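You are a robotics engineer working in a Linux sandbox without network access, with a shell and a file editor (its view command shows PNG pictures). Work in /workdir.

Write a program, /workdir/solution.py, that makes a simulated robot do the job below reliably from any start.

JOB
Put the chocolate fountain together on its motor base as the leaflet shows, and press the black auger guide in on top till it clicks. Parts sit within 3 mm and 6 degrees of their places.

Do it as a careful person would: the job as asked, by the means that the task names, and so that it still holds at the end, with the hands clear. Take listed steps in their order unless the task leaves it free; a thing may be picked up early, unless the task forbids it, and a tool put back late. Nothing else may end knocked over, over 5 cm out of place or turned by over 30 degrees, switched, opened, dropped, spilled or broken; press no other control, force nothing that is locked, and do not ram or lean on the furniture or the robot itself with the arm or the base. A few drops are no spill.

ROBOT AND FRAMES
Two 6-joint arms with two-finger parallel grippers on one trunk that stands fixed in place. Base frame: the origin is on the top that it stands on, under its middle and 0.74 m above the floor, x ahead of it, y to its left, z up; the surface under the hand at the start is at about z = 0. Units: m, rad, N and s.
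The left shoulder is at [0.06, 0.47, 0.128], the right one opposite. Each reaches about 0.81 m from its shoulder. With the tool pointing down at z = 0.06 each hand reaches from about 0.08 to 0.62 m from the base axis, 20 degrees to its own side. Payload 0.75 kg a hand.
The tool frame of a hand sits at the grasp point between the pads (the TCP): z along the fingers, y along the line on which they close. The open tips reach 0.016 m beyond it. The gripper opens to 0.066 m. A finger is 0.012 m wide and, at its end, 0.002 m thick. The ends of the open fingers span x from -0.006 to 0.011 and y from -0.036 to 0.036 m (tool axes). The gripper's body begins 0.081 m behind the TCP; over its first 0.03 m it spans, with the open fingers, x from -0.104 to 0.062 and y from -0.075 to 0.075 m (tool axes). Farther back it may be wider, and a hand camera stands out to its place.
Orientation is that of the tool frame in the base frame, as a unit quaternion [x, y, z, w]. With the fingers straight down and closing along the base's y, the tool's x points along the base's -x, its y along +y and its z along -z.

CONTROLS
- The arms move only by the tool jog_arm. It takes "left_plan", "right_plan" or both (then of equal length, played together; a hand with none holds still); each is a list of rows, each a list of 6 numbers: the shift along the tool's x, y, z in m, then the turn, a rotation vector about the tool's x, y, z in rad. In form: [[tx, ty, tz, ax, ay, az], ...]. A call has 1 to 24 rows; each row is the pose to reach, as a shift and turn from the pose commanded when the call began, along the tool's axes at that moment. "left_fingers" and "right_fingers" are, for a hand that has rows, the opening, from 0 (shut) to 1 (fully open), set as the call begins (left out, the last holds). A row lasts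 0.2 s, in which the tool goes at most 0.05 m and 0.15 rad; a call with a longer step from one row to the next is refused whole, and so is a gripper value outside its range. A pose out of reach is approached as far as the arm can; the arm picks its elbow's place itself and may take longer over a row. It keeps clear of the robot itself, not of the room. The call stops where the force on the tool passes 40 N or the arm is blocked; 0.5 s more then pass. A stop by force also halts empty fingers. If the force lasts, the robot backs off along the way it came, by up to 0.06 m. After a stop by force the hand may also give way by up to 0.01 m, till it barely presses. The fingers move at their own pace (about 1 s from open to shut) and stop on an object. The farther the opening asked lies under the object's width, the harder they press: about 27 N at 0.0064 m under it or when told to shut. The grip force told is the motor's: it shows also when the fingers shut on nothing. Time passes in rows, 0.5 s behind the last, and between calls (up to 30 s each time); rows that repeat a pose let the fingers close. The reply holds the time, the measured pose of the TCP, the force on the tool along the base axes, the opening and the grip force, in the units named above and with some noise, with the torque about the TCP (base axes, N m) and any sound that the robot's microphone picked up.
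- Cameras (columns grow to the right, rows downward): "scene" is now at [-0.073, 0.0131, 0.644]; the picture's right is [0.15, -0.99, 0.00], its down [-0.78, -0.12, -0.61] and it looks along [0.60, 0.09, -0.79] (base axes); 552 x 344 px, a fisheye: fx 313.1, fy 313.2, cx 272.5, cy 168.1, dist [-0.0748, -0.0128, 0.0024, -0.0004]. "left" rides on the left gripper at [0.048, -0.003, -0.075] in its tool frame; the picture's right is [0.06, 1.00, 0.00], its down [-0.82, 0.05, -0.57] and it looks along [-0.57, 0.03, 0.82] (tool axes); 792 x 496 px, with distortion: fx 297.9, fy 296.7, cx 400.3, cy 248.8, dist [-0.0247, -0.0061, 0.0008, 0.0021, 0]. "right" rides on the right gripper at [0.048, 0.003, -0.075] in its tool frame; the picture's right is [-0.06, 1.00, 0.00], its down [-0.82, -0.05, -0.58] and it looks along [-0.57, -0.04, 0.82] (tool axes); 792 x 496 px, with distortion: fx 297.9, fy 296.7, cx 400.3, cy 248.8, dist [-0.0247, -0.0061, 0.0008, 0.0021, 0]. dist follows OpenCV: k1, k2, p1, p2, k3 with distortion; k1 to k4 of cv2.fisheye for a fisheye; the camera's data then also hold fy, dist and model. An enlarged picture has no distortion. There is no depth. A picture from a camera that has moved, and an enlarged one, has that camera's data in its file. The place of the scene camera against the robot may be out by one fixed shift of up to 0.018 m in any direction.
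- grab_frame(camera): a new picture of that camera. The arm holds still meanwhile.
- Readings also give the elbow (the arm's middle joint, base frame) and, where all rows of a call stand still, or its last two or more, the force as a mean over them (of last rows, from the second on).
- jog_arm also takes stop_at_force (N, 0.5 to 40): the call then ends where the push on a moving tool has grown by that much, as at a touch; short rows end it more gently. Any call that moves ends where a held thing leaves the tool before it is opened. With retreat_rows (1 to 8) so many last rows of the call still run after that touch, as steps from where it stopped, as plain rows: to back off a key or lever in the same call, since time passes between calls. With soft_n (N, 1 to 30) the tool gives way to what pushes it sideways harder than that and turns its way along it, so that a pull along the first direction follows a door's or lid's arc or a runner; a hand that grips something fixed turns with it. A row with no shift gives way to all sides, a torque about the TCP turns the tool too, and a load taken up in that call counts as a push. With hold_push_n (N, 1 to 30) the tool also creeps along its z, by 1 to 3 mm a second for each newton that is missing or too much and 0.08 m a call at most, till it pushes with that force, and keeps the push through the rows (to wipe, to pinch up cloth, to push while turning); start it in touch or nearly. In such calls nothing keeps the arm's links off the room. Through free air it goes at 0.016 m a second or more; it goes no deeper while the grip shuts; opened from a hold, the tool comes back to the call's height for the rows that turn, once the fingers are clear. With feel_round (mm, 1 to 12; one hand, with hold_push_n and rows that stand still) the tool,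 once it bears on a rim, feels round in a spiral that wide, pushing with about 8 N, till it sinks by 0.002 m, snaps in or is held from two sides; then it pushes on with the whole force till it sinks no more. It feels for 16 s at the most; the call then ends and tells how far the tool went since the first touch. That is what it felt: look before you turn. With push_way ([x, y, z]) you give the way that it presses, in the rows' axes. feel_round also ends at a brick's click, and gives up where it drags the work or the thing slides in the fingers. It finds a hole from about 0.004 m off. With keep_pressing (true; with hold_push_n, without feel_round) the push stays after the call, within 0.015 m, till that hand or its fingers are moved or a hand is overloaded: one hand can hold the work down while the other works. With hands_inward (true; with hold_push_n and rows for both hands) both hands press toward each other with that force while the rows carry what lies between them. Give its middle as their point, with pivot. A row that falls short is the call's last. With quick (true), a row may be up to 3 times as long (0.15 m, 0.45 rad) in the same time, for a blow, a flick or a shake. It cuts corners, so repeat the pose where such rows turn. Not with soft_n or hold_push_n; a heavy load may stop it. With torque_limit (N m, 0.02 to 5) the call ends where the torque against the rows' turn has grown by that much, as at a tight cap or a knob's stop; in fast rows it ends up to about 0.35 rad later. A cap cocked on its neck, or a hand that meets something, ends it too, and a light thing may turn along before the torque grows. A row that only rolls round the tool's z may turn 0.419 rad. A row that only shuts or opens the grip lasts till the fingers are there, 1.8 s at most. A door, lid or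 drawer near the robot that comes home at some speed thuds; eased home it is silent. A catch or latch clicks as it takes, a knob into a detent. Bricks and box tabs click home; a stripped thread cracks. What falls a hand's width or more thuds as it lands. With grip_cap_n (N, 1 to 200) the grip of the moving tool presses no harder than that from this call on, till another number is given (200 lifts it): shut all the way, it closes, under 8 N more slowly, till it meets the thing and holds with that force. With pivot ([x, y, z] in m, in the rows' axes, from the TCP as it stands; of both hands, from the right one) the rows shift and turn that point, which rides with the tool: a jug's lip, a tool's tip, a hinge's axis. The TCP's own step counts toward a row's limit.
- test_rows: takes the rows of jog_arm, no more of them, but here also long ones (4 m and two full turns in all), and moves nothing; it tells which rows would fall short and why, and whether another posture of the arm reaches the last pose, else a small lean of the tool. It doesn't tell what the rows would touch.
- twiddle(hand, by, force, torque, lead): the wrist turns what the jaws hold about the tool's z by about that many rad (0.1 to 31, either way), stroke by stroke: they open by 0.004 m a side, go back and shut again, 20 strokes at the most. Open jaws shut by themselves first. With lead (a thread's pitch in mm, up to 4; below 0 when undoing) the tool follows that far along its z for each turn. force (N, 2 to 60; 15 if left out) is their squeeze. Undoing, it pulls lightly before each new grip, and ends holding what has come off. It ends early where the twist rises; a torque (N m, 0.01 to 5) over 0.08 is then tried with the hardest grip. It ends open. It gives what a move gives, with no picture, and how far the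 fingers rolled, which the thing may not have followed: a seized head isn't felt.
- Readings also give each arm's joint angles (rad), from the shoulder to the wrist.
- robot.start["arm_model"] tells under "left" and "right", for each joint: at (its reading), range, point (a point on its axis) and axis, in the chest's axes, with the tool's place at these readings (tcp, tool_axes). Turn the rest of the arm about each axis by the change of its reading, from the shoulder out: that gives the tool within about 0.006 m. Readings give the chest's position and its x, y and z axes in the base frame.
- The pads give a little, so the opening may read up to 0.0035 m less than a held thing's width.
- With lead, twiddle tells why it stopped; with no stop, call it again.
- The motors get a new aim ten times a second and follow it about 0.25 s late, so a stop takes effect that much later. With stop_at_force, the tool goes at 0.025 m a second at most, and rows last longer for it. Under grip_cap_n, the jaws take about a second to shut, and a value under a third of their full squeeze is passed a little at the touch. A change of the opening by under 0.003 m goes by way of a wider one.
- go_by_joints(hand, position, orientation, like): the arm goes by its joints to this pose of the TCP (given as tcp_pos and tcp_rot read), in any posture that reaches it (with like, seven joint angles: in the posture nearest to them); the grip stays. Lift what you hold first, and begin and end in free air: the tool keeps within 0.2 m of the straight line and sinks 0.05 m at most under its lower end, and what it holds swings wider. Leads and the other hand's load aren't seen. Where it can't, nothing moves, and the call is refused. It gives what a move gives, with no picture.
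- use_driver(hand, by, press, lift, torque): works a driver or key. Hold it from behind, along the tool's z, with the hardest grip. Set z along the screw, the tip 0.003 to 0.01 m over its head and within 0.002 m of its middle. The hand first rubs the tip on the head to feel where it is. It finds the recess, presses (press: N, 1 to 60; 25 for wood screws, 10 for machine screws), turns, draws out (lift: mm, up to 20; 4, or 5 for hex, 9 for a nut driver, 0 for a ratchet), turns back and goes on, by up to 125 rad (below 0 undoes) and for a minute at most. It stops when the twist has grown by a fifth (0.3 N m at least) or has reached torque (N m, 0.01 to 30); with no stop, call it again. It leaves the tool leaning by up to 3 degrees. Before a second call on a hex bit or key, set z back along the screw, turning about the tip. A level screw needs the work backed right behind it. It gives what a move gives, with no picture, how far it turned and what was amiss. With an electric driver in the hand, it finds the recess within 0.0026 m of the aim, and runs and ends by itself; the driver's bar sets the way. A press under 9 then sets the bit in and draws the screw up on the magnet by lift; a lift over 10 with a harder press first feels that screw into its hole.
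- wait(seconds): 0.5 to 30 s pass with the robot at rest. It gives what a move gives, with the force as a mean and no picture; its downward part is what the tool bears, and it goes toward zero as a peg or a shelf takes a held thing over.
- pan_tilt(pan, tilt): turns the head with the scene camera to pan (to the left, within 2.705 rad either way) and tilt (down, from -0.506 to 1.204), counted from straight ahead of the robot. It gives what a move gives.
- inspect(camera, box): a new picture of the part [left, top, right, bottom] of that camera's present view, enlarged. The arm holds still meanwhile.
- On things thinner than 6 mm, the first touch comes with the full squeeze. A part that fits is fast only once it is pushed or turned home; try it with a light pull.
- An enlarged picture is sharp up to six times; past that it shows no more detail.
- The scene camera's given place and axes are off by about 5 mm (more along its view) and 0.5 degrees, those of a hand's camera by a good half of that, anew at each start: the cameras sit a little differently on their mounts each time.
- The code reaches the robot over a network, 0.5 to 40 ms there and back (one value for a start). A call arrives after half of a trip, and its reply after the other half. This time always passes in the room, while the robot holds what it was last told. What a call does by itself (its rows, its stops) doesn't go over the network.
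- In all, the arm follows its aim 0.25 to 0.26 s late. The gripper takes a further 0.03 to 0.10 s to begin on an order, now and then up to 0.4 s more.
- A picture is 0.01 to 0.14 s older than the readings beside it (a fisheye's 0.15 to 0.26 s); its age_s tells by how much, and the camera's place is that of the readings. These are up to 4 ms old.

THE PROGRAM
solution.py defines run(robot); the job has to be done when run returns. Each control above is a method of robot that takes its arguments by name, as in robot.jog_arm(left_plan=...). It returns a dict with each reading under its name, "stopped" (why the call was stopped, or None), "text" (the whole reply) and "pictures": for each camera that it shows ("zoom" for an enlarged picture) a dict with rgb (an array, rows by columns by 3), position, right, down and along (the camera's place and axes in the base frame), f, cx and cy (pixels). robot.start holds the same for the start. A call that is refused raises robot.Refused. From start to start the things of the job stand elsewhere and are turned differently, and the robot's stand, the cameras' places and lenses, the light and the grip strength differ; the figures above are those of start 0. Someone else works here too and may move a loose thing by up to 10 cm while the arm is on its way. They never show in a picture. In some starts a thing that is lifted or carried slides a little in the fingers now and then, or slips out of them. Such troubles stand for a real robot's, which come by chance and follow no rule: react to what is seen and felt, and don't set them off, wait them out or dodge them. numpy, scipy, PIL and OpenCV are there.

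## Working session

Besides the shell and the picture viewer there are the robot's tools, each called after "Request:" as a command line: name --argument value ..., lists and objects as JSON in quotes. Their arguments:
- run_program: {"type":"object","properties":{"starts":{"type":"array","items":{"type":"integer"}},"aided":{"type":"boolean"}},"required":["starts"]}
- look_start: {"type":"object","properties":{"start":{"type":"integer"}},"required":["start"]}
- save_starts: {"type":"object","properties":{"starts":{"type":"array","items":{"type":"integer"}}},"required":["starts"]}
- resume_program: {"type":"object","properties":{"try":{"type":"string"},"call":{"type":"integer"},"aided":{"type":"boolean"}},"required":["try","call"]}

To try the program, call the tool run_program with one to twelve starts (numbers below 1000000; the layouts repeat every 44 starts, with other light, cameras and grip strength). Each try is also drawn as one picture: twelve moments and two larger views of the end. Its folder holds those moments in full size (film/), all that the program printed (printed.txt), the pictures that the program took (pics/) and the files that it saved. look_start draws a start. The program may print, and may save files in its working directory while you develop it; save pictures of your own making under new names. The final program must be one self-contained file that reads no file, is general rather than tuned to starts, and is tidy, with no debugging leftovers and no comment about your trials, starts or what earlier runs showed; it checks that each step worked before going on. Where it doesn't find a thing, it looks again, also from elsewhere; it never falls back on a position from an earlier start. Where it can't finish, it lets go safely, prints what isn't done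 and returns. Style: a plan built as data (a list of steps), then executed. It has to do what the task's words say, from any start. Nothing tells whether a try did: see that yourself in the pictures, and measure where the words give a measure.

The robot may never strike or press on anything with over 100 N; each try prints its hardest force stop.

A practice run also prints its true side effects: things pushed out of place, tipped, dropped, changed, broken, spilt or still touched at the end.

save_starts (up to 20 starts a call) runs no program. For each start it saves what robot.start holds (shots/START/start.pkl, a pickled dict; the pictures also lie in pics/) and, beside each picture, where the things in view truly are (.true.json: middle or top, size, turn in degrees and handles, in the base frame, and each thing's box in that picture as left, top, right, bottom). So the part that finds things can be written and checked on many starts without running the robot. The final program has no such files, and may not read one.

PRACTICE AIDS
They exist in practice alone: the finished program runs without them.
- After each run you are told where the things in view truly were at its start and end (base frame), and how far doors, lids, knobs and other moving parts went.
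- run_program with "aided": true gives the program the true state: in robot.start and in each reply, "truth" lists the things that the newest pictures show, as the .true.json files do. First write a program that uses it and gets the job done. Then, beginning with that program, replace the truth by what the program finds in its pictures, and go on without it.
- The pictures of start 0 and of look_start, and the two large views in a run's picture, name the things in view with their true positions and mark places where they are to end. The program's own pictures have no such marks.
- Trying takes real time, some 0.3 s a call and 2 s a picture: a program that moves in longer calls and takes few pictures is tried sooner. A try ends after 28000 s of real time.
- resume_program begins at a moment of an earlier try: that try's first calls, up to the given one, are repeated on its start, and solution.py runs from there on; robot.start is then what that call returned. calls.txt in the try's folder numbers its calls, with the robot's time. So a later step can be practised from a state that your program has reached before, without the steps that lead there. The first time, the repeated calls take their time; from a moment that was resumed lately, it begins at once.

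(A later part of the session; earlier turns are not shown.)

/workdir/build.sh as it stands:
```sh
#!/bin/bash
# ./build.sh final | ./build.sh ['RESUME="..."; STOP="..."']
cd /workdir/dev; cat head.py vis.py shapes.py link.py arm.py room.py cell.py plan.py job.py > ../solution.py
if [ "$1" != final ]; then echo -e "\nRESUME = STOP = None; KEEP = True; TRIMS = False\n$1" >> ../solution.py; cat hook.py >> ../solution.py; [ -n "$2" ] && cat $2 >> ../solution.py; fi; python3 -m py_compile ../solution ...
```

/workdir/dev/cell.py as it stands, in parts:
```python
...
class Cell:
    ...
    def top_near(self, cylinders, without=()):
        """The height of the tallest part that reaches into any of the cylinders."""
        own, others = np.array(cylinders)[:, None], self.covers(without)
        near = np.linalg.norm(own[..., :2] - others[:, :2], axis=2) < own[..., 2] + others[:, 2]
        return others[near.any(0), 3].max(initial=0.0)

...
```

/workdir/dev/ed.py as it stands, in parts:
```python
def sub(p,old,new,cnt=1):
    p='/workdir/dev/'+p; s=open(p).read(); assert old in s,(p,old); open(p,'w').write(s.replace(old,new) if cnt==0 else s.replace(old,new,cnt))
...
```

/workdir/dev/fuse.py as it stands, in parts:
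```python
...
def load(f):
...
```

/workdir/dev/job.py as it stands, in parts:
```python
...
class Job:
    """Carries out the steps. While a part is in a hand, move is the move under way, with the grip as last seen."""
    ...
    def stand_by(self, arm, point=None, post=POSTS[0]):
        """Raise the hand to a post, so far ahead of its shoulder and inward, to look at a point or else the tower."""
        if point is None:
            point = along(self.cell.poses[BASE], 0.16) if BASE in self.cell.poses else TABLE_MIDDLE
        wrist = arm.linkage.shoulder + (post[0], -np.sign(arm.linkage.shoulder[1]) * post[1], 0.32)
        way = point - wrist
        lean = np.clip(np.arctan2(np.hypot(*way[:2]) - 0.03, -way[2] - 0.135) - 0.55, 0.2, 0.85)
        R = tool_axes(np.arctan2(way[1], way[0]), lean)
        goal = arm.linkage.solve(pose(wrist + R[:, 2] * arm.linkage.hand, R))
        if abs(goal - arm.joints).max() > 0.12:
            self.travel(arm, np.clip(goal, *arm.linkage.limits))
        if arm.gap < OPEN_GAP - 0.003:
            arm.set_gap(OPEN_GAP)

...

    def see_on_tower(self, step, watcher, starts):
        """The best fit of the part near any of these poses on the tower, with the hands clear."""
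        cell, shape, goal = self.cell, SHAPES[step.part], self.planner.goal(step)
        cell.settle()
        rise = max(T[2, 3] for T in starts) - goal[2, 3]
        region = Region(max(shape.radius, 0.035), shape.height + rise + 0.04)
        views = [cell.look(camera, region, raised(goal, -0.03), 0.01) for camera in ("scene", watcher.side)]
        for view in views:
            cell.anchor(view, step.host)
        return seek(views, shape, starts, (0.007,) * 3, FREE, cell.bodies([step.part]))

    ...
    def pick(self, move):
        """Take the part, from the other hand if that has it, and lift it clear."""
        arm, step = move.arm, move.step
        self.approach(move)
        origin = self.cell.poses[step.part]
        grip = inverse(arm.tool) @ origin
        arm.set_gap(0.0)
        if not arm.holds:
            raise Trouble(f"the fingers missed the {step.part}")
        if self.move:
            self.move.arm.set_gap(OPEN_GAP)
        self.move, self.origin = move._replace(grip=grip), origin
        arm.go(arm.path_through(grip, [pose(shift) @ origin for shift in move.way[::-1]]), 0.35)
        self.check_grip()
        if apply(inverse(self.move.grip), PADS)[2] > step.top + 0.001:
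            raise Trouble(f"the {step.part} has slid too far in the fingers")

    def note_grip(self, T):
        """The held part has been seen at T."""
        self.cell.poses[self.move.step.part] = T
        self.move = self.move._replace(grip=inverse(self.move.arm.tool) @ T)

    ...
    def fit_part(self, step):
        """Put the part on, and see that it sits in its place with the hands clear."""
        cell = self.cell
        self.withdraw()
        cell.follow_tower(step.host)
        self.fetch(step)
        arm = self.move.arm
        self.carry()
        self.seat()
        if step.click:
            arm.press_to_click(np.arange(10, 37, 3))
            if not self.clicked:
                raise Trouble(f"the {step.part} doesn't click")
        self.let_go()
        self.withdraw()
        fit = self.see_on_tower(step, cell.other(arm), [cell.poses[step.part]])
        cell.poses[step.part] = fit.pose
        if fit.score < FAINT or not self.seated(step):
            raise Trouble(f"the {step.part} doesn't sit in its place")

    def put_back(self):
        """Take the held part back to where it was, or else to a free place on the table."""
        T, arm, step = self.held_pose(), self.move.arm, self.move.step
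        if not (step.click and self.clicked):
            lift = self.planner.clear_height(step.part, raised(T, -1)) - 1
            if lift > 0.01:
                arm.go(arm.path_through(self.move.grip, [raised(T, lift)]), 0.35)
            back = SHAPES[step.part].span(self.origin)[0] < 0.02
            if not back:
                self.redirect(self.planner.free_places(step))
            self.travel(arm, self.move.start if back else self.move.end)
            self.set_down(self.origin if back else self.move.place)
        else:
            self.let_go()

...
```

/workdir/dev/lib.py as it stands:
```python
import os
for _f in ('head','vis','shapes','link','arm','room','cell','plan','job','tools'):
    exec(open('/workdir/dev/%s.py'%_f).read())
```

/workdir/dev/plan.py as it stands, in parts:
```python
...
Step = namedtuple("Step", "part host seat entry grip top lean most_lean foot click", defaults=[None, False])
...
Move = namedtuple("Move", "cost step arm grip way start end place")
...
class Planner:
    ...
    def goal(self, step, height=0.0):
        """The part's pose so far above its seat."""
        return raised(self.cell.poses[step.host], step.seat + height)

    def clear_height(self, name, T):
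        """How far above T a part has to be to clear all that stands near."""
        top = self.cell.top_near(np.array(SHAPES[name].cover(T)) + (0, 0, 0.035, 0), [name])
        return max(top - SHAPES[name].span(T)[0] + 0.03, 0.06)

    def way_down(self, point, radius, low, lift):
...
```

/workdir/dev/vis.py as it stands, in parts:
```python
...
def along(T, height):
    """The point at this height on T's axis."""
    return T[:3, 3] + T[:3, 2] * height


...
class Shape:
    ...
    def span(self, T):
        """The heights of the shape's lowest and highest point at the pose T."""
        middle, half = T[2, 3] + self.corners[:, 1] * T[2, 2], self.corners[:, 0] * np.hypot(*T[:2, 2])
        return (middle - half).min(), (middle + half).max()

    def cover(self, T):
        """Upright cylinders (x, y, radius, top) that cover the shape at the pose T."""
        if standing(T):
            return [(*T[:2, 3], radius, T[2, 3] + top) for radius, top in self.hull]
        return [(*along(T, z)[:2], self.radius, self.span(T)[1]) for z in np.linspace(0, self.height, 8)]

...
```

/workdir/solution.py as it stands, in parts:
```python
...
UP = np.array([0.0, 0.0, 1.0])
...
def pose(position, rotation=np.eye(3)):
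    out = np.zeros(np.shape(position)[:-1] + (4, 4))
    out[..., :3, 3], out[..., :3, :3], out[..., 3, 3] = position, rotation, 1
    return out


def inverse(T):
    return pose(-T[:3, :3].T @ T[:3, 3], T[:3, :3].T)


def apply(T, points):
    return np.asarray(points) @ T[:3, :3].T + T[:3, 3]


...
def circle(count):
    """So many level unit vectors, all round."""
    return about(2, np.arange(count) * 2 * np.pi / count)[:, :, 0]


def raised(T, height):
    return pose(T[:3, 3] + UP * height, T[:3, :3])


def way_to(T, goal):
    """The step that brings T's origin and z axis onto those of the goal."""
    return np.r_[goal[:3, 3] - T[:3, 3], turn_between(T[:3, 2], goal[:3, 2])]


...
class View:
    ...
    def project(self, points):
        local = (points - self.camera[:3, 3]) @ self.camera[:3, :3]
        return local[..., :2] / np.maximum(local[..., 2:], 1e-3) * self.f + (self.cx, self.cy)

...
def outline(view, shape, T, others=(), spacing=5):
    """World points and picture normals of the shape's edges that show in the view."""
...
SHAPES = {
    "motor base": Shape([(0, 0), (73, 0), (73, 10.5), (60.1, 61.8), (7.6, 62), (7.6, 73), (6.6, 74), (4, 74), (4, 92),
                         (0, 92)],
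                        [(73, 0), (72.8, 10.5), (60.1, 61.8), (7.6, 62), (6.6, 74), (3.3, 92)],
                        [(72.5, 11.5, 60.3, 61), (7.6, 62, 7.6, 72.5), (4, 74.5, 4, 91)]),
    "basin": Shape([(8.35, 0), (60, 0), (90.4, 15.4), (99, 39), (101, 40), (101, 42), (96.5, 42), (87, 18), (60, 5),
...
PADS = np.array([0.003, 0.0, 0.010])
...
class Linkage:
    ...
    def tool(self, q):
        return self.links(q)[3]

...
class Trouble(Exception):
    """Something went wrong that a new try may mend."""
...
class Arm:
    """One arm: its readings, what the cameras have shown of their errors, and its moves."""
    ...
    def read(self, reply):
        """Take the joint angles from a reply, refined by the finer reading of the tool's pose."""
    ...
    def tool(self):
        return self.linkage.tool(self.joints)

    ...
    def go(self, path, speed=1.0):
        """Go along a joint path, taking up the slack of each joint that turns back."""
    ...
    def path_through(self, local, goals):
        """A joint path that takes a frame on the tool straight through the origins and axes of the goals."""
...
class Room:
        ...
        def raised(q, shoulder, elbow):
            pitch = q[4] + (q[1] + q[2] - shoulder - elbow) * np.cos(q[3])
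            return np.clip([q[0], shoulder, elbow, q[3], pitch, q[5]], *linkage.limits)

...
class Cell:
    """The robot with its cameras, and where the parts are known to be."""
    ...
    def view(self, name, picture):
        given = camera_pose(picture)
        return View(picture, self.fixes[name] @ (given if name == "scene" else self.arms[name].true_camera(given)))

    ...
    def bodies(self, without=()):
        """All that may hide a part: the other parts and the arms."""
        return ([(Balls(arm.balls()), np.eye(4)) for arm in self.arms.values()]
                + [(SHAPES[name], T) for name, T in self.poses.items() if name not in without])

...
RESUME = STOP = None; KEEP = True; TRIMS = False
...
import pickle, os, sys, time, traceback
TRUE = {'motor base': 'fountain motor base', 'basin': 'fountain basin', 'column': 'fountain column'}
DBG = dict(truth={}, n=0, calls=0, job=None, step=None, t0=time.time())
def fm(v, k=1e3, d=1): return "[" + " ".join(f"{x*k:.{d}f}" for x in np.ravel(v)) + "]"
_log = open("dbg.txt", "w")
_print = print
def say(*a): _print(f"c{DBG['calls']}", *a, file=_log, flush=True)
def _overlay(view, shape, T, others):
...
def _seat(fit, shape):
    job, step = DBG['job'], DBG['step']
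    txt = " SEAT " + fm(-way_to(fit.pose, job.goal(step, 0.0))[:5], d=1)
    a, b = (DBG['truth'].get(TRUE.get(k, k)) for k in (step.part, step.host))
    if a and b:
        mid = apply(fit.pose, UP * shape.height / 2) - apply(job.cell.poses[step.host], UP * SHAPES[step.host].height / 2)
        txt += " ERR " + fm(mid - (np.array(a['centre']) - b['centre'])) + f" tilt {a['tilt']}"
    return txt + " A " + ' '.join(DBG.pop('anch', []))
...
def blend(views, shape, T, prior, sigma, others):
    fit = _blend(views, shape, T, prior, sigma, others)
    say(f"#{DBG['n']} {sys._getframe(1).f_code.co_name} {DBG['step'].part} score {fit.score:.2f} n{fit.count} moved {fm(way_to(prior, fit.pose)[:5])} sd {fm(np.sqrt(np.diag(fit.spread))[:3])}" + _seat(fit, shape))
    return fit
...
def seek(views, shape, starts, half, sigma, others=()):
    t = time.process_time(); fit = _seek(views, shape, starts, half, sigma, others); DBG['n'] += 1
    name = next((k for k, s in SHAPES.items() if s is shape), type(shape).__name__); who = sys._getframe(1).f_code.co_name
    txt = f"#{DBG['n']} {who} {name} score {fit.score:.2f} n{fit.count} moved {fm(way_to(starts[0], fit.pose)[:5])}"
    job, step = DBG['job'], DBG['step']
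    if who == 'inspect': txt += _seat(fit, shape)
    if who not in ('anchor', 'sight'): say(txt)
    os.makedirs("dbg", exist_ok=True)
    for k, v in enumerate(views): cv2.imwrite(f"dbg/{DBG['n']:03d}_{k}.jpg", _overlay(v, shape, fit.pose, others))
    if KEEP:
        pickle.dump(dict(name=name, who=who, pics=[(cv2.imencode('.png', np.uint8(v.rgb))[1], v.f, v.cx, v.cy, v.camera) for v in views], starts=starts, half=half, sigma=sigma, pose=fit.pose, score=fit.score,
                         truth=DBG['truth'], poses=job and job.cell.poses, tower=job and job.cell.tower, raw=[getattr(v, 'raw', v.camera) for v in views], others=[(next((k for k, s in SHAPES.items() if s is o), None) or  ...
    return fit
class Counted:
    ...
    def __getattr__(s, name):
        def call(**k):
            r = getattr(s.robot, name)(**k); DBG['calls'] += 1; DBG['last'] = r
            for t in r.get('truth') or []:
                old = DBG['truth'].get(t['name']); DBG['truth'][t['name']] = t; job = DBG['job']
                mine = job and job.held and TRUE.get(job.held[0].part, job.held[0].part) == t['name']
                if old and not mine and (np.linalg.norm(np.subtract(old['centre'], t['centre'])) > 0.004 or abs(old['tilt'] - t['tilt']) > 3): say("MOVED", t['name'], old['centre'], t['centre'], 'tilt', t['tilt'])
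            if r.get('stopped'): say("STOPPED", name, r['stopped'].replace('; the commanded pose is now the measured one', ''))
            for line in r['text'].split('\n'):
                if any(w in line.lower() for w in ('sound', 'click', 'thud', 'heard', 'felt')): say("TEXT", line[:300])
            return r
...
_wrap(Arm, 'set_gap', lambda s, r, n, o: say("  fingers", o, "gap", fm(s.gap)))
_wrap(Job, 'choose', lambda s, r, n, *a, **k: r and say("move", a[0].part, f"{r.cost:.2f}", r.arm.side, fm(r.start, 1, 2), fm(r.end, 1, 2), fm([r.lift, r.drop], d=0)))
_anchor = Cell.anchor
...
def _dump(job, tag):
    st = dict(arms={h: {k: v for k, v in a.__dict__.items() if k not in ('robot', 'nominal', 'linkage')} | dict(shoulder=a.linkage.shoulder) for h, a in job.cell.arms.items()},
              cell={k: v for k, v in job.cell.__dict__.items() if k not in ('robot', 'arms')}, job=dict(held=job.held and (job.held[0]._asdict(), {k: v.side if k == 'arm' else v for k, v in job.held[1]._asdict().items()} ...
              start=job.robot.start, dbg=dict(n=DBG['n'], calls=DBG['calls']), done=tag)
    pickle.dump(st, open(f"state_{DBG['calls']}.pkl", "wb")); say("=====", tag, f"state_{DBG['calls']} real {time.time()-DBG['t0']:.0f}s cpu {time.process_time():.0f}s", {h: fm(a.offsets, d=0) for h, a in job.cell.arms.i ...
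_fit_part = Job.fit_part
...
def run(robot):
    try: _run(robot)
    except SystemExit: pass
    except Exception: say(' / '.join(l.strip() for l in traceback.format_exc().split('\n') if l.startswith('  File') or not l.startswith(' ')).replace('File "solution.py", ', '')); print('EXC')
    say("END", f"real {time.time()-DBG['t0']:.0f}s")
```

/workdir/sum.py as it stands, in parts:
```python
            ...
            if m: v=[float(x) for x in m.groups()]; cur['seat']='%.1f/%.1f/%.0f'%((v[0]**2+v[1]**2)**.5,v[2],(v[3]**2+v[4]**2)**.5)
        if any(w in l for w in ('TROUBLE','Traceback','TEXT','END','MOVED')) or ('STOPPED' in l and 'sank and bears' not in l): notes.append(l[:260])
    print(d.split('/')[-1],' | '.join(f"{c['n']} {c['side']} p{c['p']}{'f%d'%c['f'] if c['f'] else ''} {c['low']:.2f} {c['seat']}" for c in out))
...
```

```bash
cd /workdir/dev; cat vis.py; cat feas.py
```

```text
# ---------------------------------------------------------------- geometry

UP = np.array([0.0, 0.0, 1.0])


def unit(v):
    return v / np.maximum(np.linalg.norm(v, axis=-1, keepdims=True), 1e-12)


def turn(rotvec):
    return Rotation.from_rotvec(rotvec).as_matrix()


def turn_between(a, b):
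    """Rotation vector of the shortest turn from direction a to direction b."""
    cross = np.cross(a, b)
    return unit(cross) * np.arctan2(np.linalg.norm(cross), a @ b)


def about(axis, angle):
    """Rotation matrices about the x, y or z axis (0, 1, 2), one for each angle."""
    R = np.zeros(np.shape(angle) + (3, 3))
    i, j = (axis + 1) % 3, (axis + 2) % 3
    R[..., axis, axis] = 1
    R[..., i, i] = R[..., j, j] = np.cos(angle)
    R[..., j, i], R[..., i, j] = np.sin(angle), -np.sin(angle)
    return R


def rotation_vector(R):
    return Rotation.from_matrix(R).as_rotvec()


def pose(position, rotation=np.eye(3)):
    out = np.zeros(np.shape(position)[:-1] + (4, 4))
    out[..., :3, 3], out[..., :3, :3], out[..., 3, 3] = position, rotation, 1
    return out


def inverse(T):
    return np.linalg.inv(T)


def apply(T, points):
    return np.asarray(points) @ T[:3, :3].T + T[:3, 3]


def grid(x, y, z, step):
    """Shifts that fill a box of these half sizes."""
    ticks = [np.arange(-(half // step), half // step + 0.5) * step for half in (x, y, z)]
    return np.stack(np.meshgrid(*ticks), -1).reshape(-1, 3)


def nudged(T, step):
    """T shifted by step[:3] and turned about its origin by step[3:], in the outer frame's axes."""
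    return pose(T[:3, 3] + step[:3], turn(step[3:]) @ T[:3, :3])


def difference(T, goal):
    """The step that nudges T onto the goal."""
    return np.r_[goal[:3, 3] - T[:3, 3], rotation_vector(goal[:3, :3] @ T[:3, :3].T)]


def circle(count):
    """So many level unit vectors, all round."""
    return about(2, np.arange(count) * 2 * np.pi / count)[:, :, 0]


def raised(T, height):
    return pose(UP * height) @ T


def along(T, height):
    """The point at this height on T's axis."""
    return T[:3, 3] + T[:3, 2] * height


def standing(T):
    return T[2, 2] > 0.9


def lying(T):
    return abs(T[2, 2]) < 0.9


def way_to(T, goal):
    """The step that brings T's origin and z axis onto those of the goal."""
    return np.r_[goal[:3, 3] - T[:3, 3], turn_between(T[:3, 2], goal[:3, 2])]


# ---------------------------------------------------------------- shapes


class Shape:
    """A body of revolution, given in mm: its section, its sharp circles and its outlined walls.

    falls: the tilts at which it can come to rest when it has fallen over."""

    spins = (0.0,)

    def __init__(self, section, circles, walls=(), falls=()):
        self.section = self.corners = np.array(section, float) / 1000
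        self.circles = np.array(circles, float).reshape(-1, 2) / 1000
        self.walls = np.array(walls, float).reshape(-1, 4) / 1000
        self.falls = falls
        self.radius, self.height = self.section.max(axis=0)
        self.hull = [(r, z) for r, z in self.section if (self.section >= (r, z)).all(axis=1).sum() == 1]

    def span(self, T):
        """The heights of the shape's lowest and highest point at the pose T."""
        middle, half = T[2, 3] + self.corners[:, 1] * T[2, 2], self.corners[:, 0] * np.hypot(*T[:2, 2])
        return (middle - half).min(), (middle + half).max()

    def cover(self, T):
        """Upright cylinders (x, y, radius, top) that cover the shape at the pose T."""
        if standing(T):
            return [(*T[:2, 3], radius, T[2, 3] + top) for radius, top in self.hull]
        return [(*along(T, z)[:2], self.radius, self.span(T)[1]) for z in np.linspace(0, self.height, 8)]

    def edges(self, eye, spacing):
        """Points and tangents of the lines that may show from eye, in the shape's frame."""
        points, tangents = [], []
        for r, z in self.circles:
            a = np.linspace(0, 2 * np.pi, int(np.clip(2 * np.pi * r / spacing, 16, 160)), endpoint=False)
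            points.append(np.c_[r * np.cos(a), r * np.sin(a), np.full_like(a, z)])
            tangents.append(np.c_[-np.sin(a), np.cos(a), 0 * a])
        bearing, away = np.arctan2(eye[1], eye[0]), max(np.hypot(eye[0], eye[1]), 1e-6)
        for r0, z0, r1, z1 in self.walls:
            cosine = (r0 + (r1 - r0) * (eye[2] - z0) / (z1 - z0)) / away
            if abs(cosine) < 1:
                count = int(np.clip(abs(z1 - z0) / spacing, 2, 40))
                t = (np.arange(count)[:, None] + 0.5) / count
                for a in bearing + np.arccos(cosine) * np.array([-1, 1]):
                    low, high = (np.array([r * np.cos(a), r * np.sin(a), z]) for r, z in ((r0, z0), (r1, z1)))
                    points.append(low + t * (high - low))
                    tangents.append(np.tile(unit(high - low), (count, 1)))
        return np.vstack(points), np.vstack(tangents)

    def hides(self, points, eye):
        """Which of the points, in the shape's frame, lie behind its surface as seen from eye."""
        ray = unit(eye - points)
        x, y, z = (points + 0.0012 * ray).T[:, :, None]
        dx, dy, dz = ray.T[:, :, None]
        (r0, z0), (r1, z1) = self.section[:-1].T, self.section[1:].T
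        z1 = np.where(abs(z1 - z0) < 1e-6, z0 + 1e-6, z1)
        slope = (r1 - r0) / (z1 - z0)
        r, dr = r0 + slope * (z - z0), slope * dz
        a, b, c = dx * dx + dy * dy - dr * dr, x * dx + y * dy - r * dr, x * x + y * y - r * r
        disc = b * b - a * c
        hidden = np.zeros(len(points), bool)
        for sign in (-1, 1):
            t = (-b + sign * np.sqrt(np.maximum(disc, 0))) / np.where(abs(a) < 1e-12, 1e-12, a)
            share = (z + t * dz - z0) / (z1 - z0)
            hidden |= ((disc > 0) & (t > 0) & (share >= 0) & (share <= 1)).any(axis=1)
        return hidden


class Screw(Shape):
    """A shaft with a right-handed flight, given in mm by its radius, ends, pitch and thickness."""

    spins = tuple(np.arange(16) * np.pi / 8)

    def __init__(self, section, circles, walls, flight):
        super().__init__(section, circles, walls, falls=[np.pi / 2])
        self.radius, self.low, self.high, self.pitch, self.thickness = np.array(flight) / 1000
        self.corners = np.vstack([self.section, (self.radius, self.low), (self.radius, self.high)])
        self.hull = [(self.radius, self.high), (0.005, self.height)]

    def edges(self, eye, spacing):
        rise = self.pitch / (2 * np.pi)
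        a = np.arange(0, (self.high - self.low) / rise, np.clip(spacing / self.radius, 0.08, 0.4))
        rim = np.c_[self.radius * np.cos(a), self.radius * np.sin(a), self.low + rise * a]
        course = unit(np.c_[-rim[:, 1], rim[:, 0], np.full_like(a, rise)])
        points, tangents = super().edges(eye, spacing)
        half = UP * self.thickness / 2
        return np.vstack([points, rim + half, rim - half]), np.vstack([tangents, course, course])

    def hides(self, points, eye):
        ray = unit(eye - points)
        level = np.maximum((ray[:, :2] ** 2).sum(1), 1e-6)
        middle = -(points[:, :2] * ray[:, :2]).sum(1) / level
        half = np.sqrt(np.maximum(middle ** 2 + (self.radius ** 2 - (points[:, :2] ** 2).sum(1)) / level, 0))
        t = np.linspace(np.maximum(middle - half, 0), np.maximum(middle + half, 0), 12, axis=1)
        x, y, z = np.moveaxis(points[:, None] + t[..., None] * ray[:, None], 2, 0)
        sheet = np.floor((z - self.low) / self.pitch - np.unwrap(np.arctan2(y, x)) / (2 * np.pi))
        crossed = (np.diff(sheet) != 0) & (z[:, 1:] > self.low) & (z[:, :-1] < self.high)
        return crossed.any(axis=1) | super().hides(points, eye)


class Stack:
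    """Several shapes, each at its pose in one frame, taken as one body."""

    def __init__(self, members):
        self.members = members
        self.height = max(T[2, 3] + shape.height for shape, T in members)
        self.radius = max(shape.radius for shape, _ in members)

    def edges(self, eye, spacing):
        found = [(T, *shape.edges(apply(inverse(T), eye), spacing)) for shape, T in self.members]
        return np.vstack([apply(T, p) for T, p, _ in found]), np.vstack([t @ T[:3, :3].T for T, _, t in found])

    def hides(self, points, eye):
        return hidden_by(self.members, points, eye)


class Fingertips:
    """The outline of the open fingers' ends as the hand's own camera sees it, in the tool frame."""

    height = 0.0
    lines = np.array([[(-1.3, 33, 15), (-10, 35, -14)], [(-2.2, 33, 15.1), (8.3, 33, 15.1)],
                      [(8.2, 35, 15), (15.7, 43, -14)]]) / 1000

    def edges(self, eye, spacing):
        lines = np.vstack([self.lines, self.lines * (1, -1, 1)])
        ways = lines[:, 1:] - lines[:, :1]
        points = lines[:, :1] + np.linspace(0.12, 0.88, 12)[:, None] * ways
        return points.reshape(-1, 3), np.repeat(unit(ways[:, 0]), 12, axis=0)

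    def hides(self, points, eye):
        return np.zeros(len(points), bool)


class Balls:
    """A body made of balls (x, y, z, radius) that may stand in a camera's way."""

    def __init__(self, balls):
        self.balls = balls

    def hides(self, points, eye):
        centres, radii = self.balls[..., None, :, :3] - eye, self.balls[..., None, :, 3]
        depth = (unit(points - eye)[:, None] * centres).sum(-1)
        distance = np.linalg.norm(centres, axis=-1)
        in_front = (depth > 0) & (depth < np.linalg.norm(points - eye, axis=1)[:, None])
        return (in_front & (distance ** 2 - depth ** 2 < radii ** 2) & (distance > 2 * radii)).any(axis=-1)


def hidden_by(bodies, points, eye):
    """Which points are hidden from eye by any of the (shape, pose) pairs."""
    hidden = np.zeros(len(points), bool)
    for shape, T in bodies:
        back = inverse(T)
        hidden[~hidden] = shape.hides(apply(back, points[~hidden]), apply(back, eye))
    return hidden


# ---------------------------------------------------------------- pictures


def camera_pose(picture):
    axes = Rotation.from_matrix(np.array([picture[k] for k in ("right", "down", "along")]).T)
    return pose(picture["position"], axes.as_matrix())


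def joined(pictures, f):
    """One picture of focal length f made of enlarged pictures from one camera."""
    corners = [(np.array([(0, 0), p["rgb"].shape[1::-1]]) - (p["cx"], p["cy"])) * f / p["f"] for p in pictures]
    low, high = np.vstack(corners).min(0), np.vstack(corners).max(0)
    size = tuple(int(n) for n in high - low)
    total, weight = np.zeros(size[::-1] + (3,), np.float32), np.full(size[::-1], 1e-6, np.float32)
    for picture, (corner, _) in zip(pictures, corners):
        rgb, scale = picture["rgb"].astype(np.float32), f / picture["f"]
        warp = np.c_[np.eye(2) * scale, corner - low]
        fade = np.outer(np.hanning(rgb.shape[0]), np.hanning(rgb.shape[1])).astype(np.float32) + 1e-3
        share = cv2.warpAffine(fade, warp, size)
        total += cv2.warpAffine(cv2.GaussianBlur(rgb, (0, 0), 0.4 / scale), warp, size) * share[..., None]
        weight += share
    return dict(pictures[0], rgb=total / weight[..., None], f=f, cx=-low[0], cy=-low[1])


class View:
    """An enlarged picture with its camera's pose and its edges."""

    def __init__(self, picture, camera):
        self.rgb = rgb = picture["rgb"]
        self.f, self.cx, self.cy = picture["f"], picture["cx"], picture["cy"]
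        self.camera = camera
        self.anchor, self.doubt = camera[:3, 3], np.zeros((6, 6))
        self.height, self.width = rgb.shape[:2]
        tone = cv2.GaussianBlur(np.log(rgb.astype(np.float32) + 30), (0, 0), 0.8)
        gx, gy = (cv2.Sobel(tone, cv2.CV_32F, *order, scale=0.125) for order in ((1, 0), (0, 1)))
        self.tensor = np.dstack([(gx * gx).mean(2), (gy * gy).mean(2), (gx * gy).mean(2)])
        self.noise = max(2.5 * float(np.sqrt(np.median(self.tensor[rgb.any(axis=2), :2].sum(1)))), 0.006)
        self.fields = {}

    def project(self, points):
        local = (points - self.camera[:3, 3]) @ self.camera[:3, :3]
        return local[..., :2] / np.maximum(local[..., 2:], 1e-3) * self.f + (self.cx, self.cy)

    def inside(self, pixels, margin=3):
        return ((pixels >= margin) & (pixels <= (self.width - 1 - margin, self.height - 1 - margin))).all(-1)

    def pixel_size(self, point):
        return max((point - self.camera[:3, 3]) @ self.camera[:3, 2], 0.02) / self.f

    def strength(self, gradient):
        return gradient ** 2 / (gradient ** 2 + self.noise ** 2)

    def field(self, blur):
        """The thinned edges as doubled-angle vectors, spread over blur pixels."""
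        blur = round(float(blur) * 2) / 2
        if 0 not in self.fields:
            xx, yy, xy = np.moveaxis(self.tensor, 2, 0)
            size = np.sqrt(np.hypot(xx - yy, 2 * xy))
            angle = np.arctan2(2 * xy, xx - yy)
            u, v = np.meshgrid(np.arange(self.width, dtype=np.float32), np.arange(self.height, dtype=np.float32))
            du, dv = np.cos(angle / 2), np.sin(angle / 2)
            ridge = ((size >= cv2.remap(size, u + du, v + dv, cv2.INTER_LINEAR))
                     & (size > cv2.remap(size, u - du, v - dv, cv2.INTER_LINEAR)))
            self.fields[0] = np.dstack([np.cos(angle), np.sin(angle)]) * (ridge * self.strength(size))[..., None]
        if blur not in self.fields:
            spread = cv2.GaussianBlur(self.fields[0], (0, 0), blur) * np.float32(2.5 * blur)
            self.fields[blur] = spread / np.maximum(1, np.linalg.norm(spread, axis=2, keepdims=True))
        return self.fields[blur]

    def crossings(self, pixels, normals, reach):
        """Along each normal: the offsets of edges that run the same way, and their strengths."""
        steps = np.arange(-np.ceil(reach) - 1, np.ceil(reach) + 1.1, 0.5)
        at = (pixels[:, None] + steps[:, None] * normals[:, None]).astype(np.float32)
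        xx, yy, xy = np.moveaxis(cv2.remap(self.tensor, at[..., 0], at[..., 1], cv2.INTER_CUBIC), 2, 0)
        nx, ny = normals.T[:, :, None]
        square = np.maximum(xx * nx * nx + yy * ny * ny + 2 * xy * nx * ny, 0)
        size, agree = np.sqrt(square), np.clip(square / np.maximum(xx + yy, 1e-12), 0, 1)
        before, here, after = size[:, :-2], size[:, 1:-1], size[:, 2:]
        shift = 0.25 * (after - before) / np.maximum(2 * here - before - after, 1e-9)
        peak = (here > before) & (here >= after)
        return steps[1:-1] + shift * peak, peak * self.strength(here) * agree[:, 1:-1] ** 6


def outline(view, shape, T, others=(), spacing=5):
    """World points and picture normals of the shape's edges that show in the view."""
    eye = view.camera[:3, 3]
    own_eye = apply(inverse(T), eye)
    points, tangents = shape.edges(own_eye, spacing * view.pixel_size(along(T, shape.height / 2)))
    keep = ~shape.hides(points, own_eye)
    points, tangents = apply(T, points[keep]), tangents[keep] @ T[:3, :3].T
    keep = view.inside(view.project(points)) & ~hidden_by(others, points, eye)
    points, tangents = points[keep], tangents[keep]
    course = unit(view.project(points + 1e-4 * tangents) - view.project(points))
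    return points, np.c_[-course[:, 1], course[:, 0]]


def match(view, points, normals, shifts, blur):
    """Mean agreement of the picture's edges with an outline, for each shift of it."""
    field = view.field(max(1.0, blur))
    doubled = np.c_[normals[:, 0] ** 2 - normals[:, 1] ** 2, 2 * normals[:, 0] * normals[:, 1]].astype(np.float32)
    own = ((points - view.camera[:3, 3]) @ view.camera[:3, :3]).astype(np.float32)
    moves = (shifts @ view.camera[:3, :3]).astype(np.float32)
    scores = []
    for block in np.array_split(moves, len(moves) // 4000 + 1):
        x, y, z = (block[:, k, None] + own[:, k] for k in range(3))
        z = np.float32(view.f) / np.maximum(z, np.float32(0.01))
        found = cv2.remap(field, x * z + np.float32(view.cx), y * z + np.float32(view.cy), cv2.INTER_LINEAR)
        scores.append(found.reshape(len(block), -1) @ doubled.ravel())
    return np.concatenate(scores) / len(points)


Fit = namedtuple("Fit", "pose score spread count")
SEEN, FAINT = 0.42, 0.33
FREE = (0.01, 0.01, 0.01, 0.06, 0.06, 0.2)


def refine(views, shape, T, sigma, others=(), reach=0.002, prior=None):
    """Fit the shape's pose to the edges of the views. sigma: how far it may lie from the prior pose."""
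    prior = T if prior is None else prior
    stiffness = np.diag(1 / np.asarray(sigma, float) ** 2)
    normal, score, count = stiffness, 0.0, 0
    for width in (1.0, 0.45, 0.2):
        sets = []
        for view in views:
            points, normals = outline(view, shape, T, others)
            if len(points) < 6:
                continue
            pixels = view.project(points)
            arms = points - T[:3, 3]
            ways = [np.broadcast_to(e, arms.shape) for e in np.eye(3)] + [np.cross(e, arms) for e in np.eye(3)]
            slopes = np.array([((view.project(points + 1e-5 * w) - pixels) * normals).sum(1) for w in ways]).T * 1e5
            span = max(width * reach / view.pixel_size(points.mean(0)), 2.0)
            sets.append((slopes, span, *view.crossings(pixels, normals, 1.3 * span)))
        if not sets:
            return Fit(T, 0.0, np.linalg.inv(stiffness), 0)
        off, step = difference(T, prior), np.zeros(6)
        for tight in (0.55, 0.55, 0.45, 0.45, 0.35, 0.35):
            normal, pull, score, count = stiffness.copy(), stiffness @ off, 0.0, 0
            for slopes, span, offsets, strengths in sets:
                scale = max(tight * span, 0.8)
                miss = offsets - (slopes @ step)[:, None]
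                belief = strengths * np.exp(-0.5 * (miss / scale) ** 2)
                total = belief.sum(1) + 1e-9
                weight = total / (total + 0.3) / (3 * scale) ** 2
                normal += slopes.T @ (slopes * weight[:, None])
                pull += slopes.T @ (weight * (belief * offsets).sum(1) / total)
                score += (strengths * np.exp(-0.5 * (miss / 1.2) ** 2)).max(1).sum()
                count += len(slopes)
            step = np.linalg.solve(normal, pull)
        T = nudged(T, step)
    return Fit(T, score / count, np.linalg.inv(normal), count)


def peaks(views, shape, T, shifts, step, others, count):
    """The shifts of T at which the shape's outline agrees best with the views, as (score, pose)."""
    scores = np.zeros(len(shifts))
    for view in views:
        size = view.pixel_size(along(T, shape.height / 2))
        points, normals = outline(view, shape, T, others, max(7, step / size))
        if len(points) >= 6:
            some = np.linspace(0, len(points) - 1, min(len(points), 130)).astype(int)
            scores += match(view, points[some], normals[some], shifts, 0.55 * step / size)
    found = []
    for _ in range(count):
        best = scores.argmax()
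        found.append((scores[best], pose(T[:3, 3] + shifts[best], T[:3, :3])))
        scores[np.linalg.norm(shifts - shifts[best], axis=1) < 2.5 * step] = -1
    return found


def best_fit(views, shape, candidates, sigma, others, reach, count):
    """Refine the most promising (score, pose) candidates and keep the best of them."""
    starts = [T for _, T in sorted(candidates, key=lambda candidate: -candidate[0])[:count]]
    fits = [refine(views, shape, T, sigma, others, reach) for T in starts]
    best = int(np.argmax([fit.score for fit in fits]))
    return refine(views, shape, fits[best].pose, sigma, others, 0.001, starts[best])


def seek(views, shape, starts, half, sigma, others=()):
    """The best fit of the shape within a box of these half sizes around any of the starting poses."""
    step = max(max(half) / 9, 0.0007)
    shifts = grid(*half, step)
    candidates = [peak for T in starts for peak in peaks(views, shape, T, shifts, step, others, 2)]
    return best_fit(views, shape, candidates, sigma, others, step + 0.001, 2 + len(starts) // 3)


def blend(views, shape, T, prior, sigma, others):
    """Fit the shape near T in each view alone, and weigh the fits by how sure each of them and its camera is."""
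    normal = np.diag(1 / np.square(sigma))
    pull, score, count = normal @ difference(T, prior), 0.0, 0
    for view in views:
        fit = refine([view], shape, T, FREE, others, 0.004)
        if fit.score > FAINT and fit.count >= 50:
            lever = np.eye(6)
            lever[:3, 3:] = np.cross(T[:3, 3] - view.anchor, np.eye(3))
            depth = np.r_[T[:3, 3] - view.camera[:3, 3], 0, 0, 0] * 0.012
            weight = np.linalg.inv(4 * (fit.spread + lever @ view.doubt @ lever.T) + np.outer(depth, depth)
                                   + np.diag(np.repeat([0.0003, 0.003], 3) ** 2))
            normal, pull = normal + weight, pull + weight @ difference(T, fit.pose)
            score, count = max(score, fit.score), count + fit.count
    return Fit(nudged(T, np.linalg.solve(normal, pull)), score, np.linalg.inv(normal), count)
exec(open('/workdir/dev/lib.py').read())
import json,time,glob
class R: pass
def layout(n):
    tr={}
    for f in glob.glob('/workdir/shots/%d/pics/*.true.json'%n): tr.update({t['name']:t for t in json.load(open(f))['things']})
    tr.setdefault('auger stand',tr['auger'])
    r=R(); r.start=pickle.load(open('/workdir/shots/%d/start.pkl'%n,'rb')); job=Job(r); c=job.cell
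    for a in c.arms.values():
        def go(path,*x,a=a,**k): a.q=path[-1]
        a.go=go; job.stand_by(a,TABLE_MIDDLE)
    for name in SHAPES: c.poses[name]=pose(np.r_[tr[TRUE.get(name,name)]['centre'][:2],0.012*(name=='auger')])
    c.fence_in()
    return job,c
def desc(m): return '%s%.1f/%+.0f'%(m.arm.side[0].upper(),m.cost,np.degrees(np.arctan2(-m.grip[0,2],-m.grip[2,2])))
def one(n):
    job,c=layout(n); out=[]; t=time.time()
    for step in PLAN:
        try: job.withdraw()
        except Trouble as e: out.append('W!')
        m=job.planner.direct(step)
        if m: out.append(desc(m)+'*'*(len(m.way)>1)); m.arm.q=m.end
        else: m=job.planner.detour(step); out.append('det '+desc(m) if m else '---')
        c.poses[step.part]=job.planner.goal(step,0); c.tower.append(step.part)
    return '%2d '%n+' '.join('%-11s'%o for o in out)+' %.1fs'%(time.time()-t)
if __name__=='__main__':
    from multiprocessing import Pool
    with Pool(4) as p: print('\n'.join(p.map(one,range(30))))
```

```bash
cd /workdir/dev; cat > hook.py <<'EOF'


# ================================================================ DEBUG (not in the final program)
import pickle, os, sys, time, traceback, io
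TRUE = {'motor base': 'fountain motor base', 'basin': 'fountain basin', 'column': 'fountain column'}
DBG = dict(truth={}, n=0, calls=0, job=None, step=None, t0=time.time())
def fm(v, k=1e3, d=1): return "[" + " ".join(f"{x*k:.{d}f}" for x in np.ravel(v)) + "]"
_log = open("dbg.txt", "w")
_print = print
def say(*a): _print(f"c{DBG['calls']}", *a, file=_log, flush=True)
def _overlay(view, shape, T, others):
    im = cv2.cvtColor(np.uint8(view.rgb), cv2.COLOR_RGB2BGR)
    for u in view.project(outline(view, shape, T, others, 7)[0]): cv2.circle(im, tuple(int(x) for x in np.round(u * 16)), 14, (0, 0, 255), -1, cv2.LINE_AA, 4)
    return im
def _seat(fit, shape):
    job, step = DBG['job'], DBG['step']
    txt = " SEAT " + fm(-way_to(fit.pose, job.planner.goal(step))[:5], d=1)
    a, b = (DBG['truth'].get(TRUE.get(k, k)) for k in (step.part, step.host))
    if a and b:
        mid = apply(fit.pose, UP * shape.height / 2) - apply(job.cell.poses[step.host], UP * SHAPES[step.host].height / 2)
        txt += " ERR " + fm(mid - (np.array(a['centre']) - b['centre'])) + f" tilt {a['tilt']}"
    return txt + " A " + ' '.join(DBG.pop('anch', []))
_blend = blend
def blend(views, shape, T, prior, sigma, others):
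    fit = _blend(views, shape, T, prior, sigma, others)
    say(f"#{DBG['n']} {sys._getframe(1).f_code.co_name} {DBG['step'].part} score {fit.score:.2f} n{fit.count} moved {fm(way_to(prior, fit.pose)[:5])} sd {fm(np.sqrt(np.diag(fit.spread))[:3])}" + _seat(fit, shape))
    return fit
_seek = seek
def seek(views, shape, starts, half, sigma, others=()):
    t = time.process_time(); fit = _seek(views, shape, starts, half, sigma, others); DBG['n'] += 1
    name = next((k for k, s in SHAPES.items() if s is shape), type(shape).__name__); who = sys._getframe(1).f_code.co_name
    txt = f"#{DBG['n']} {who} {name} score {fit.score:.2f} n{fit.count} moved {fm(way_to(starts[len(starts) // 2 * (len(starts) == 41)], fit.pose)[:5])}"
    job, step = DBG['job'], DBG['step']
    if who == 'see_on_tower': txt += _seat(fit, shape)
    if who == 'confirm': txt += ' at ' + fm(along(fit.pose, shape.height / 2), d=0) + ' tilt %.0f' % np.degrees(np.arccos(np.clip(fit.pose[2, 2], -1, 1)))
    if who not in ('anchor', 'sight'): say(txt)
    os.makedirs("dbg", exist_ok=True)
    for k, v in enumerate(views): cv2.imwrite(f"dbg/{DBG['n']:03d}_{k}.jpg", _overlay(v, shape, fit.pose, others))
    if KEEP:
        pickle.dump(dict(name=name, who=who, pics=[(cv2.imencode('.png', np.uint8(v.rgb))[1], v.f, v.cx, v.cy, v.camera) for v in views], starts=starts, half=half, sigma=sigma, pose=fit.pose, score=fit.score,
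                         truth=DBG['truth'], poses=job and job.cell.poses, tower=job and job.cell.tower, raw=[getattr(v, 'raw', v.camera) for v in views], others=[(next((k for k, s in SHAPES.items() if s is o), None) or o.balls, T) for o, T in others]), open(f"dbg/{DBG['n']:03d}.pkl", "wb"))
    return fit
_cands = Cell.candidates
def candidates(self, view, name, starts, step=0.003):
    t = time.process_time(); fits = _cands(self, view, name, starts, step); DBG['n'] += 1; h = SHAPES[name].height / 2
    say(f"#{DBG['n']} candidates {name} {len(starts)} {time.process_time() - t:.0f}s", ' '.join(f"{f.score:.2f}{fm(along(f.pose, h)[:2], d=0)}{np.degrees(np.arccos(np.clip(f.pose[2, 2], -1, 1))):.0f}" for f in fits[:4]), 'true', (DBG['truth'].get(TRUE.get(name, name)) or {}).get('centre'))
    os.makedirs("dbg", exist_ok=True)
    if fits and len(starts) > 3:
        cv2.imwrite(f"dbg/{DBG['n']:03d}_0.jpg", _overlay(view, SHAPES[name], fits[0].pose, []))
        pickle.dump(dict(name=name, who='candidates', pics=[(cv2.imencode('.png', np.uint8(view.rgb))[1], view.f, view.cx, view.cy, view.camera)], truth=DBG['truth'], poses=self.poses, tower=self.tower, others=[(next((k for k, s in SHAPES.items() if s is o), None) or o.balls, T) for o, T in self.bodies([name])]), open(f"dbg/{DBG['n']:03d}.pkl", "wb"))
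    return fits
Cell.candidates = candidates
class Counted:
    def __init__(s, robot): s.robot = robot; s.start = robot.start; s.Refused = robot.Refused
    def __getattr__(s, name):
        def call(**k):
            try: r = getattr(s.robot, name)(**k)
            except s.Refused as e: DBG['calls'] += 1; say("STOPPED refused", name, str(e)[:150]); raise
            DBG['calls'] += 1; DBG['last'] = r
            for t in r.get('truth') or []:
                old = DBG['truth'].get(t['name']); DBG['truth'][t['name']] = t; job = DBG['job']
                mine = job and job.move and TRUE.get(job.move.step.part, job.move.step.part) == t['name']
                if old and not mine and (np.linalg.norm(np.subtract(old['centre'], t['centre'])) > 0.004 or abs(old['tilt'] - t['tilt']) > 3): say("MOVED", t['name'], old['centre'], t['centre'], 'tilt', t['tilt'])
            if r.get('stopped'): say("STOPPED", name, r['stopped'].replace('; the commanded pose is now the measured one', ''))
            for line in r['text'].split('\n'):
                if any(w in line.lower() for w in ('sound', 'click', 'thud', 'heard', 'felt')): say("TEXT", line[:300])
            return r
        return call
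def _wrap(cls, name, after):
    old = getattr(cls, name)
    def new(self, *a, **k):
        c = DBG['calls']; r = old(self, *a, **k); after(self, r, DBG['calls'] - c, *a, **k); return r
    setattr(cls, name, new)
_wrap(Arm, 'go', lambda s, r, n, path, *a, **k: sys._getframe(2).f_code.co_name not in ('gauge',) and say(" ", s.side, sys._getframe(2).f_code.co_name, "miss", fm(way_to(s.tool, s.linkage.tool(path[-1]))[:5]), "F", fm(s.force, 1), "gap", fm(s.gap)))
_wrap(Arm, 'gauge', lambda s, r, n: say('  gauge', n, fm(s.slack), 'q', fm(s.q, 1, 2), 'lead', fm(s.lead)))
_aim_at = Arm.aim_at
def aim_at(self, q):
    b, F, t = self.tool, self.force, DBG.get('last', {}).get('time', 0); _aim_at(self, q); say('  aim_at', sys._getframe(1).f_code.co_name, 'moved', fm(way_to(b, self.tool)[:3]), 'F', fm(F, 1), fm(self.force, 1), 'dt %.1f' % (DBG['last']['time'] - t))
Arm.aim_at = aim_at
_wrap(Arm, 'press', lambda s, r, n, *a, **k: say("  press", a, k or '', "F", fm(s.force, 1), "gap", fm(s.gap), "z %.1f" % (s.tool[2, 3] * 1e3)))
_wrap(Arm, 'play', lambda s, r, n, *a: sys._getframe(2).f_code.co_name == 'press_to_click' and say('  bear F', fm(s.force, 1), 'pads', fm(apply(s.tool, PADS)), 'gap', fm(s.gap)))
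_wrap(Arm, 'set_gap', lambda s, r, n, o: say("  fingers", s.side, "%.3f" % o, "gap", fm(s.gap)))
_approach = Job.approach
def approach(self, r):
    say("move", r.step.part, f"{r.cost:.2f}", r.arm.side, fm(r.start, 1, 2), fm(r.end, 1, 2), fm(r.way, d=0), 'lean %.0f' % np.degrees(np.arctan2(-r.grip[0, 2], -r.grip[2, 2]))); _approach(self, r)
Job.approach = approach
_wrap(Job, 'note_grip', lambda s, r, n, T: sys._getframe(2).f_code.co_name == 'check_grip' and say('  pads at', fm(apply(inverse(s.move.grip), PADS)), 'up %.3f' % T[2, 2]))
_anchor = Cell.anchor
def anchor(self, view, host, half=0.0):
    b = view.raw = view.camera; r = _anchor(self, view, host, half); T = DBG['job'].planner.goal(DBG['step'])
    DBG.setdefault('anch', []).append(fm(way_to(T, view.camera @ inverse(b) @ T)[:3]) if r else 'no'); return r
Cell.anchor = anchor
_settle = Cell.settle
def settle(self):
    b = {h: a.tool for h, a in self.arms.items()}; _settle(self)
    d = {h: way_to(b[h], a.tool)[:3] for h, a in self.arms.items()}
    if max(abs(x).max() for x in d.values()) > 0.0008: say("  creep", *[fm(x) for x in d.values()])
Cell.settle = settle
def _dump(job, tag):
    st = dict(arms={h: {k: v for k, v in a.__dict__.items() if k not in ('robot', 'nominal', 'linkage')} | dict(shoulder=a.linkage.shoulder) for h, a in job.cell.arms.items()},
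              cell={k: v for k, v in job.cell.__dict__.items() if k not in ('robot', 'arms')}, origin=job.origin,
              move=job.move and dict(job.move._asdict(), arm=job.move.arm.side, step=job.move.step._asdict()),
              start=job.robot.start, dbg=dict(n=DBG['n'], calls=DBG['calls'], truth=DBG['truth']), done=tag, attempt=DBG['attempt'])
    pickle.dump(st, open(f"state_{DBG['calls']}.pkl", "wb")); say("=====", tag, f"state_{DBG['calls']} real {time.time()-DBG['t0']:.0f}s cpu {time.process_time():.0f}s", {h: fm(a.offsets, d=0) for h, a in job.cell.arms.items()})
_put_on = Job.put_on
def put_on(self, step, attempt):
    if step.part in self.cell.tower: return
    if attempt < DBG.get('skip', 0): raise Trouble('(resumed)')
    DBG['skip'] = 0; DBG['step'], DBG['attempt'] = step, attempt; _dump(self, 'again' if attempt else step.part)
    if STOP == step.part or attempt > MOST: raise SystemExit
    return _put_on(self, step, attempt)
Job.put_on = put_on
def print(*a):
    if 'resumed' not in a[0]: _print(*a); say("TROUBLE", *a)
_init, _prepare = Job.__init__, Job.prepare
def init(self, robot):
    robot = Counted(robot); st = None
    if RESUME: st = pickle.load(open(RESUME, 'rb')); now = robot.start; robot.start = st['start']
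    _init(self, robot); DBG['job'] = self
    if st:
        self.cell.__dict__.update(st['cell']); DBG.update(st['dbg']); self.origin = st['origin']; DBG['skip'] = st['attempt']; m = st['move']
        self.move = m and Move(**dict(m, arm=self.cell.arms[m['arm']], step=Step(**m['step'])))
        for h, a in self.cell.arms.items(): a.linkage.shoulder = st['arms'][h].pop('shoulder'); a.__dict__.update(st['arms'][h])
Job.__init__ = init
Job.prepare = lambda self, attempt: None if RESUME else _prepare(self, attempt)
_run = run
def run(robot):
    try: _run(robot)
    except SystemExit: pass
    except Exception: say('Traceback', ' / '.join(l.strip() for l in traceback.format_exc().split('\n') if l.startswith('  File') or not l.startswith(' ')).replace('File "solution.py", ', '')); print('EXC')
    say("END", f"real {time.time()-DBG['t0']:.0f}s")
EOF
cd ..; sed -i 's/RESUME = STOP = None; KEEP = True; TRIMS = False/RESUME = STOP = None; KEEP = True; MOST = 9/' build.sh; sed -i 's/inspect/see_on_tower/g' sum.py
cd dev; cat > /tmp/e.py <<'EOF'
exec(open('ed.py').read())
sub('plan.py','''    def clear_height(self, name, T):
        """How far above T a part has to be to clear all that stands near."""
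        top = self.cell.top_near(np.array(SHAPES[name].cover(T)) + (0, 0, 0.035, 0), [name])
        return max(top - SHAPES[name].span(T)[0] + 0.03, 0.06)
''','''    def clear_height(self, name, T, least=0.06):
        """How far above T a part has to be to clear all that stands near."""
        top = self.cell.top_near(np.array(SHAPES[name].cover(T)) + (0, 0, 0.035, 0), [name])
        return max(top - SHAPES[name].span(T)[0] + 0.03, least)
''')
sub('job.py','''            lift = self.planner.clear_height(step.part, raised(T, -1)) - 1
            if lift > 0.01:
                arm.go(arm.path_through(self.move.grip, [raised(T, lift)]), 0.35)
''','''            lift = self.planner.clear_height(step.part, T, 0.0)
            arm.go(arm.path_through(self.move.grip, [raised(T, lift)]), 0.35)
''')
EOF
python3 /tmp/e.py; cat lib.py ed.py; cd ..; ./build.sh 'STOP="auger"'; ls runs | tail -3
```

```text
import os
for _f in ('head','vis','shapes','link','arm','room','cell','plan','job','tools'):
    exec(open('/workdir/dev/%s.py'%_f).read())
def sub(p,old,new,cnt=1):
    p='/workdir/dev/'+p; s=open(p).read(); assert old in s,(p,old); open(p,'w').write(s.replace(old,new) if cnt==0 else s.replace(old,new,cnt))
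def cut(p,a,b,new):
    p='/workdir/dev/'+p; s=open(p).read(); i=s.index(a); j=s.index(b,i) if b else len(s); open(p,'w').write(s[:i]+new+s[j:])
026_start22
026_start23
026_start24
```

Request:
run_program --starts '[24]' --aided true

```text
start 24: the program ran to its end; ended at 126 s after 112 calls; force stops 0; side effects: none; picture: runs/027_start24/film.png
truly, at the start (base frame, m): fountain motor base middle [0.332, 0.119, 0.046], turned 14.0 degrees; fountain basin middle [0.418, 0.409, 0.021], turned -86.0 degrees; auger middle [0.181, 0.342, 0.083], turned -105.0 degrees; fountain column middle [0.089, 0.154, 0.074], turned 100.0 degrees; large tier middle [0.471, -0.26, 0.017], turned -97.0 degrees; medium tier middle [0.42, -0.049, 0.017], turned -85.0 degrees; small tier middle [0.258, -0.232, 0.017], turned -92.0 degrees; crown middle [0.161, 0.025, 0.011], turned 30.0 degrees; auger guide middle [0.304, -0.024, 0.017], turned 71.0 degrees; leaflet middle [0.616, 0.061, 0.133], turned -90.0 degrees; auger stand middle [0.181, 0.342, 0.015], turned -105.0 degrees; purple tea tin middle [0.345, -0.39, 0.03], turned -65.0 degrees; green tea tin middle [0.435, -0.39, 0.03], turned -92.0 degrees
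truly, at the end (base frame, m): fountain motor base middle [0.332, 0.119, 0.046], turned 14.0 degrees; fountain basin middle [0.332, 0.119, 0.083], turned -135.0 degrees; auger middle [0.181, 0.342, 0.083], turned -105.0 degrees; fountain column middle [0.089, 0.154, 0.074], turned 100.0 degrees; large tier middle [0.471, -0.26, 0.017], turned -97.0 degrees; medium tier middle [0.42, -0.049, 0.017], turned -85.0 degrees; small tier middle [0.258, -0.232, 0.017], turned -92.0 degrees; crown middle [0.161, 0.025, 0.011], turned 30.0 degrees; auger guide middle [0.304, -0.024, 0.017], turned 71.0 degrees; purple tea tin middle [0.345, -0.39, 0.03], turned -65.0 degrees; green tea tin middle [0.435, -0.39, 0.03], turned -92.0 degrees; red tea tin middle [0.345, -0.475, 0.03], turned -74.0 degrees; yellow tea tin middle [0.435, -0.475, 0.03], turned -101.0 degrees; tea scoop middle [0.245, -0.48, 0.009], turned -90.0 degrees; auger stand middle [0.181, 0.342, 0.015], turned -105.0 degrees; blue tea tin middle [0.345, -0.56, 0.03], turned -83.0 degrees
```

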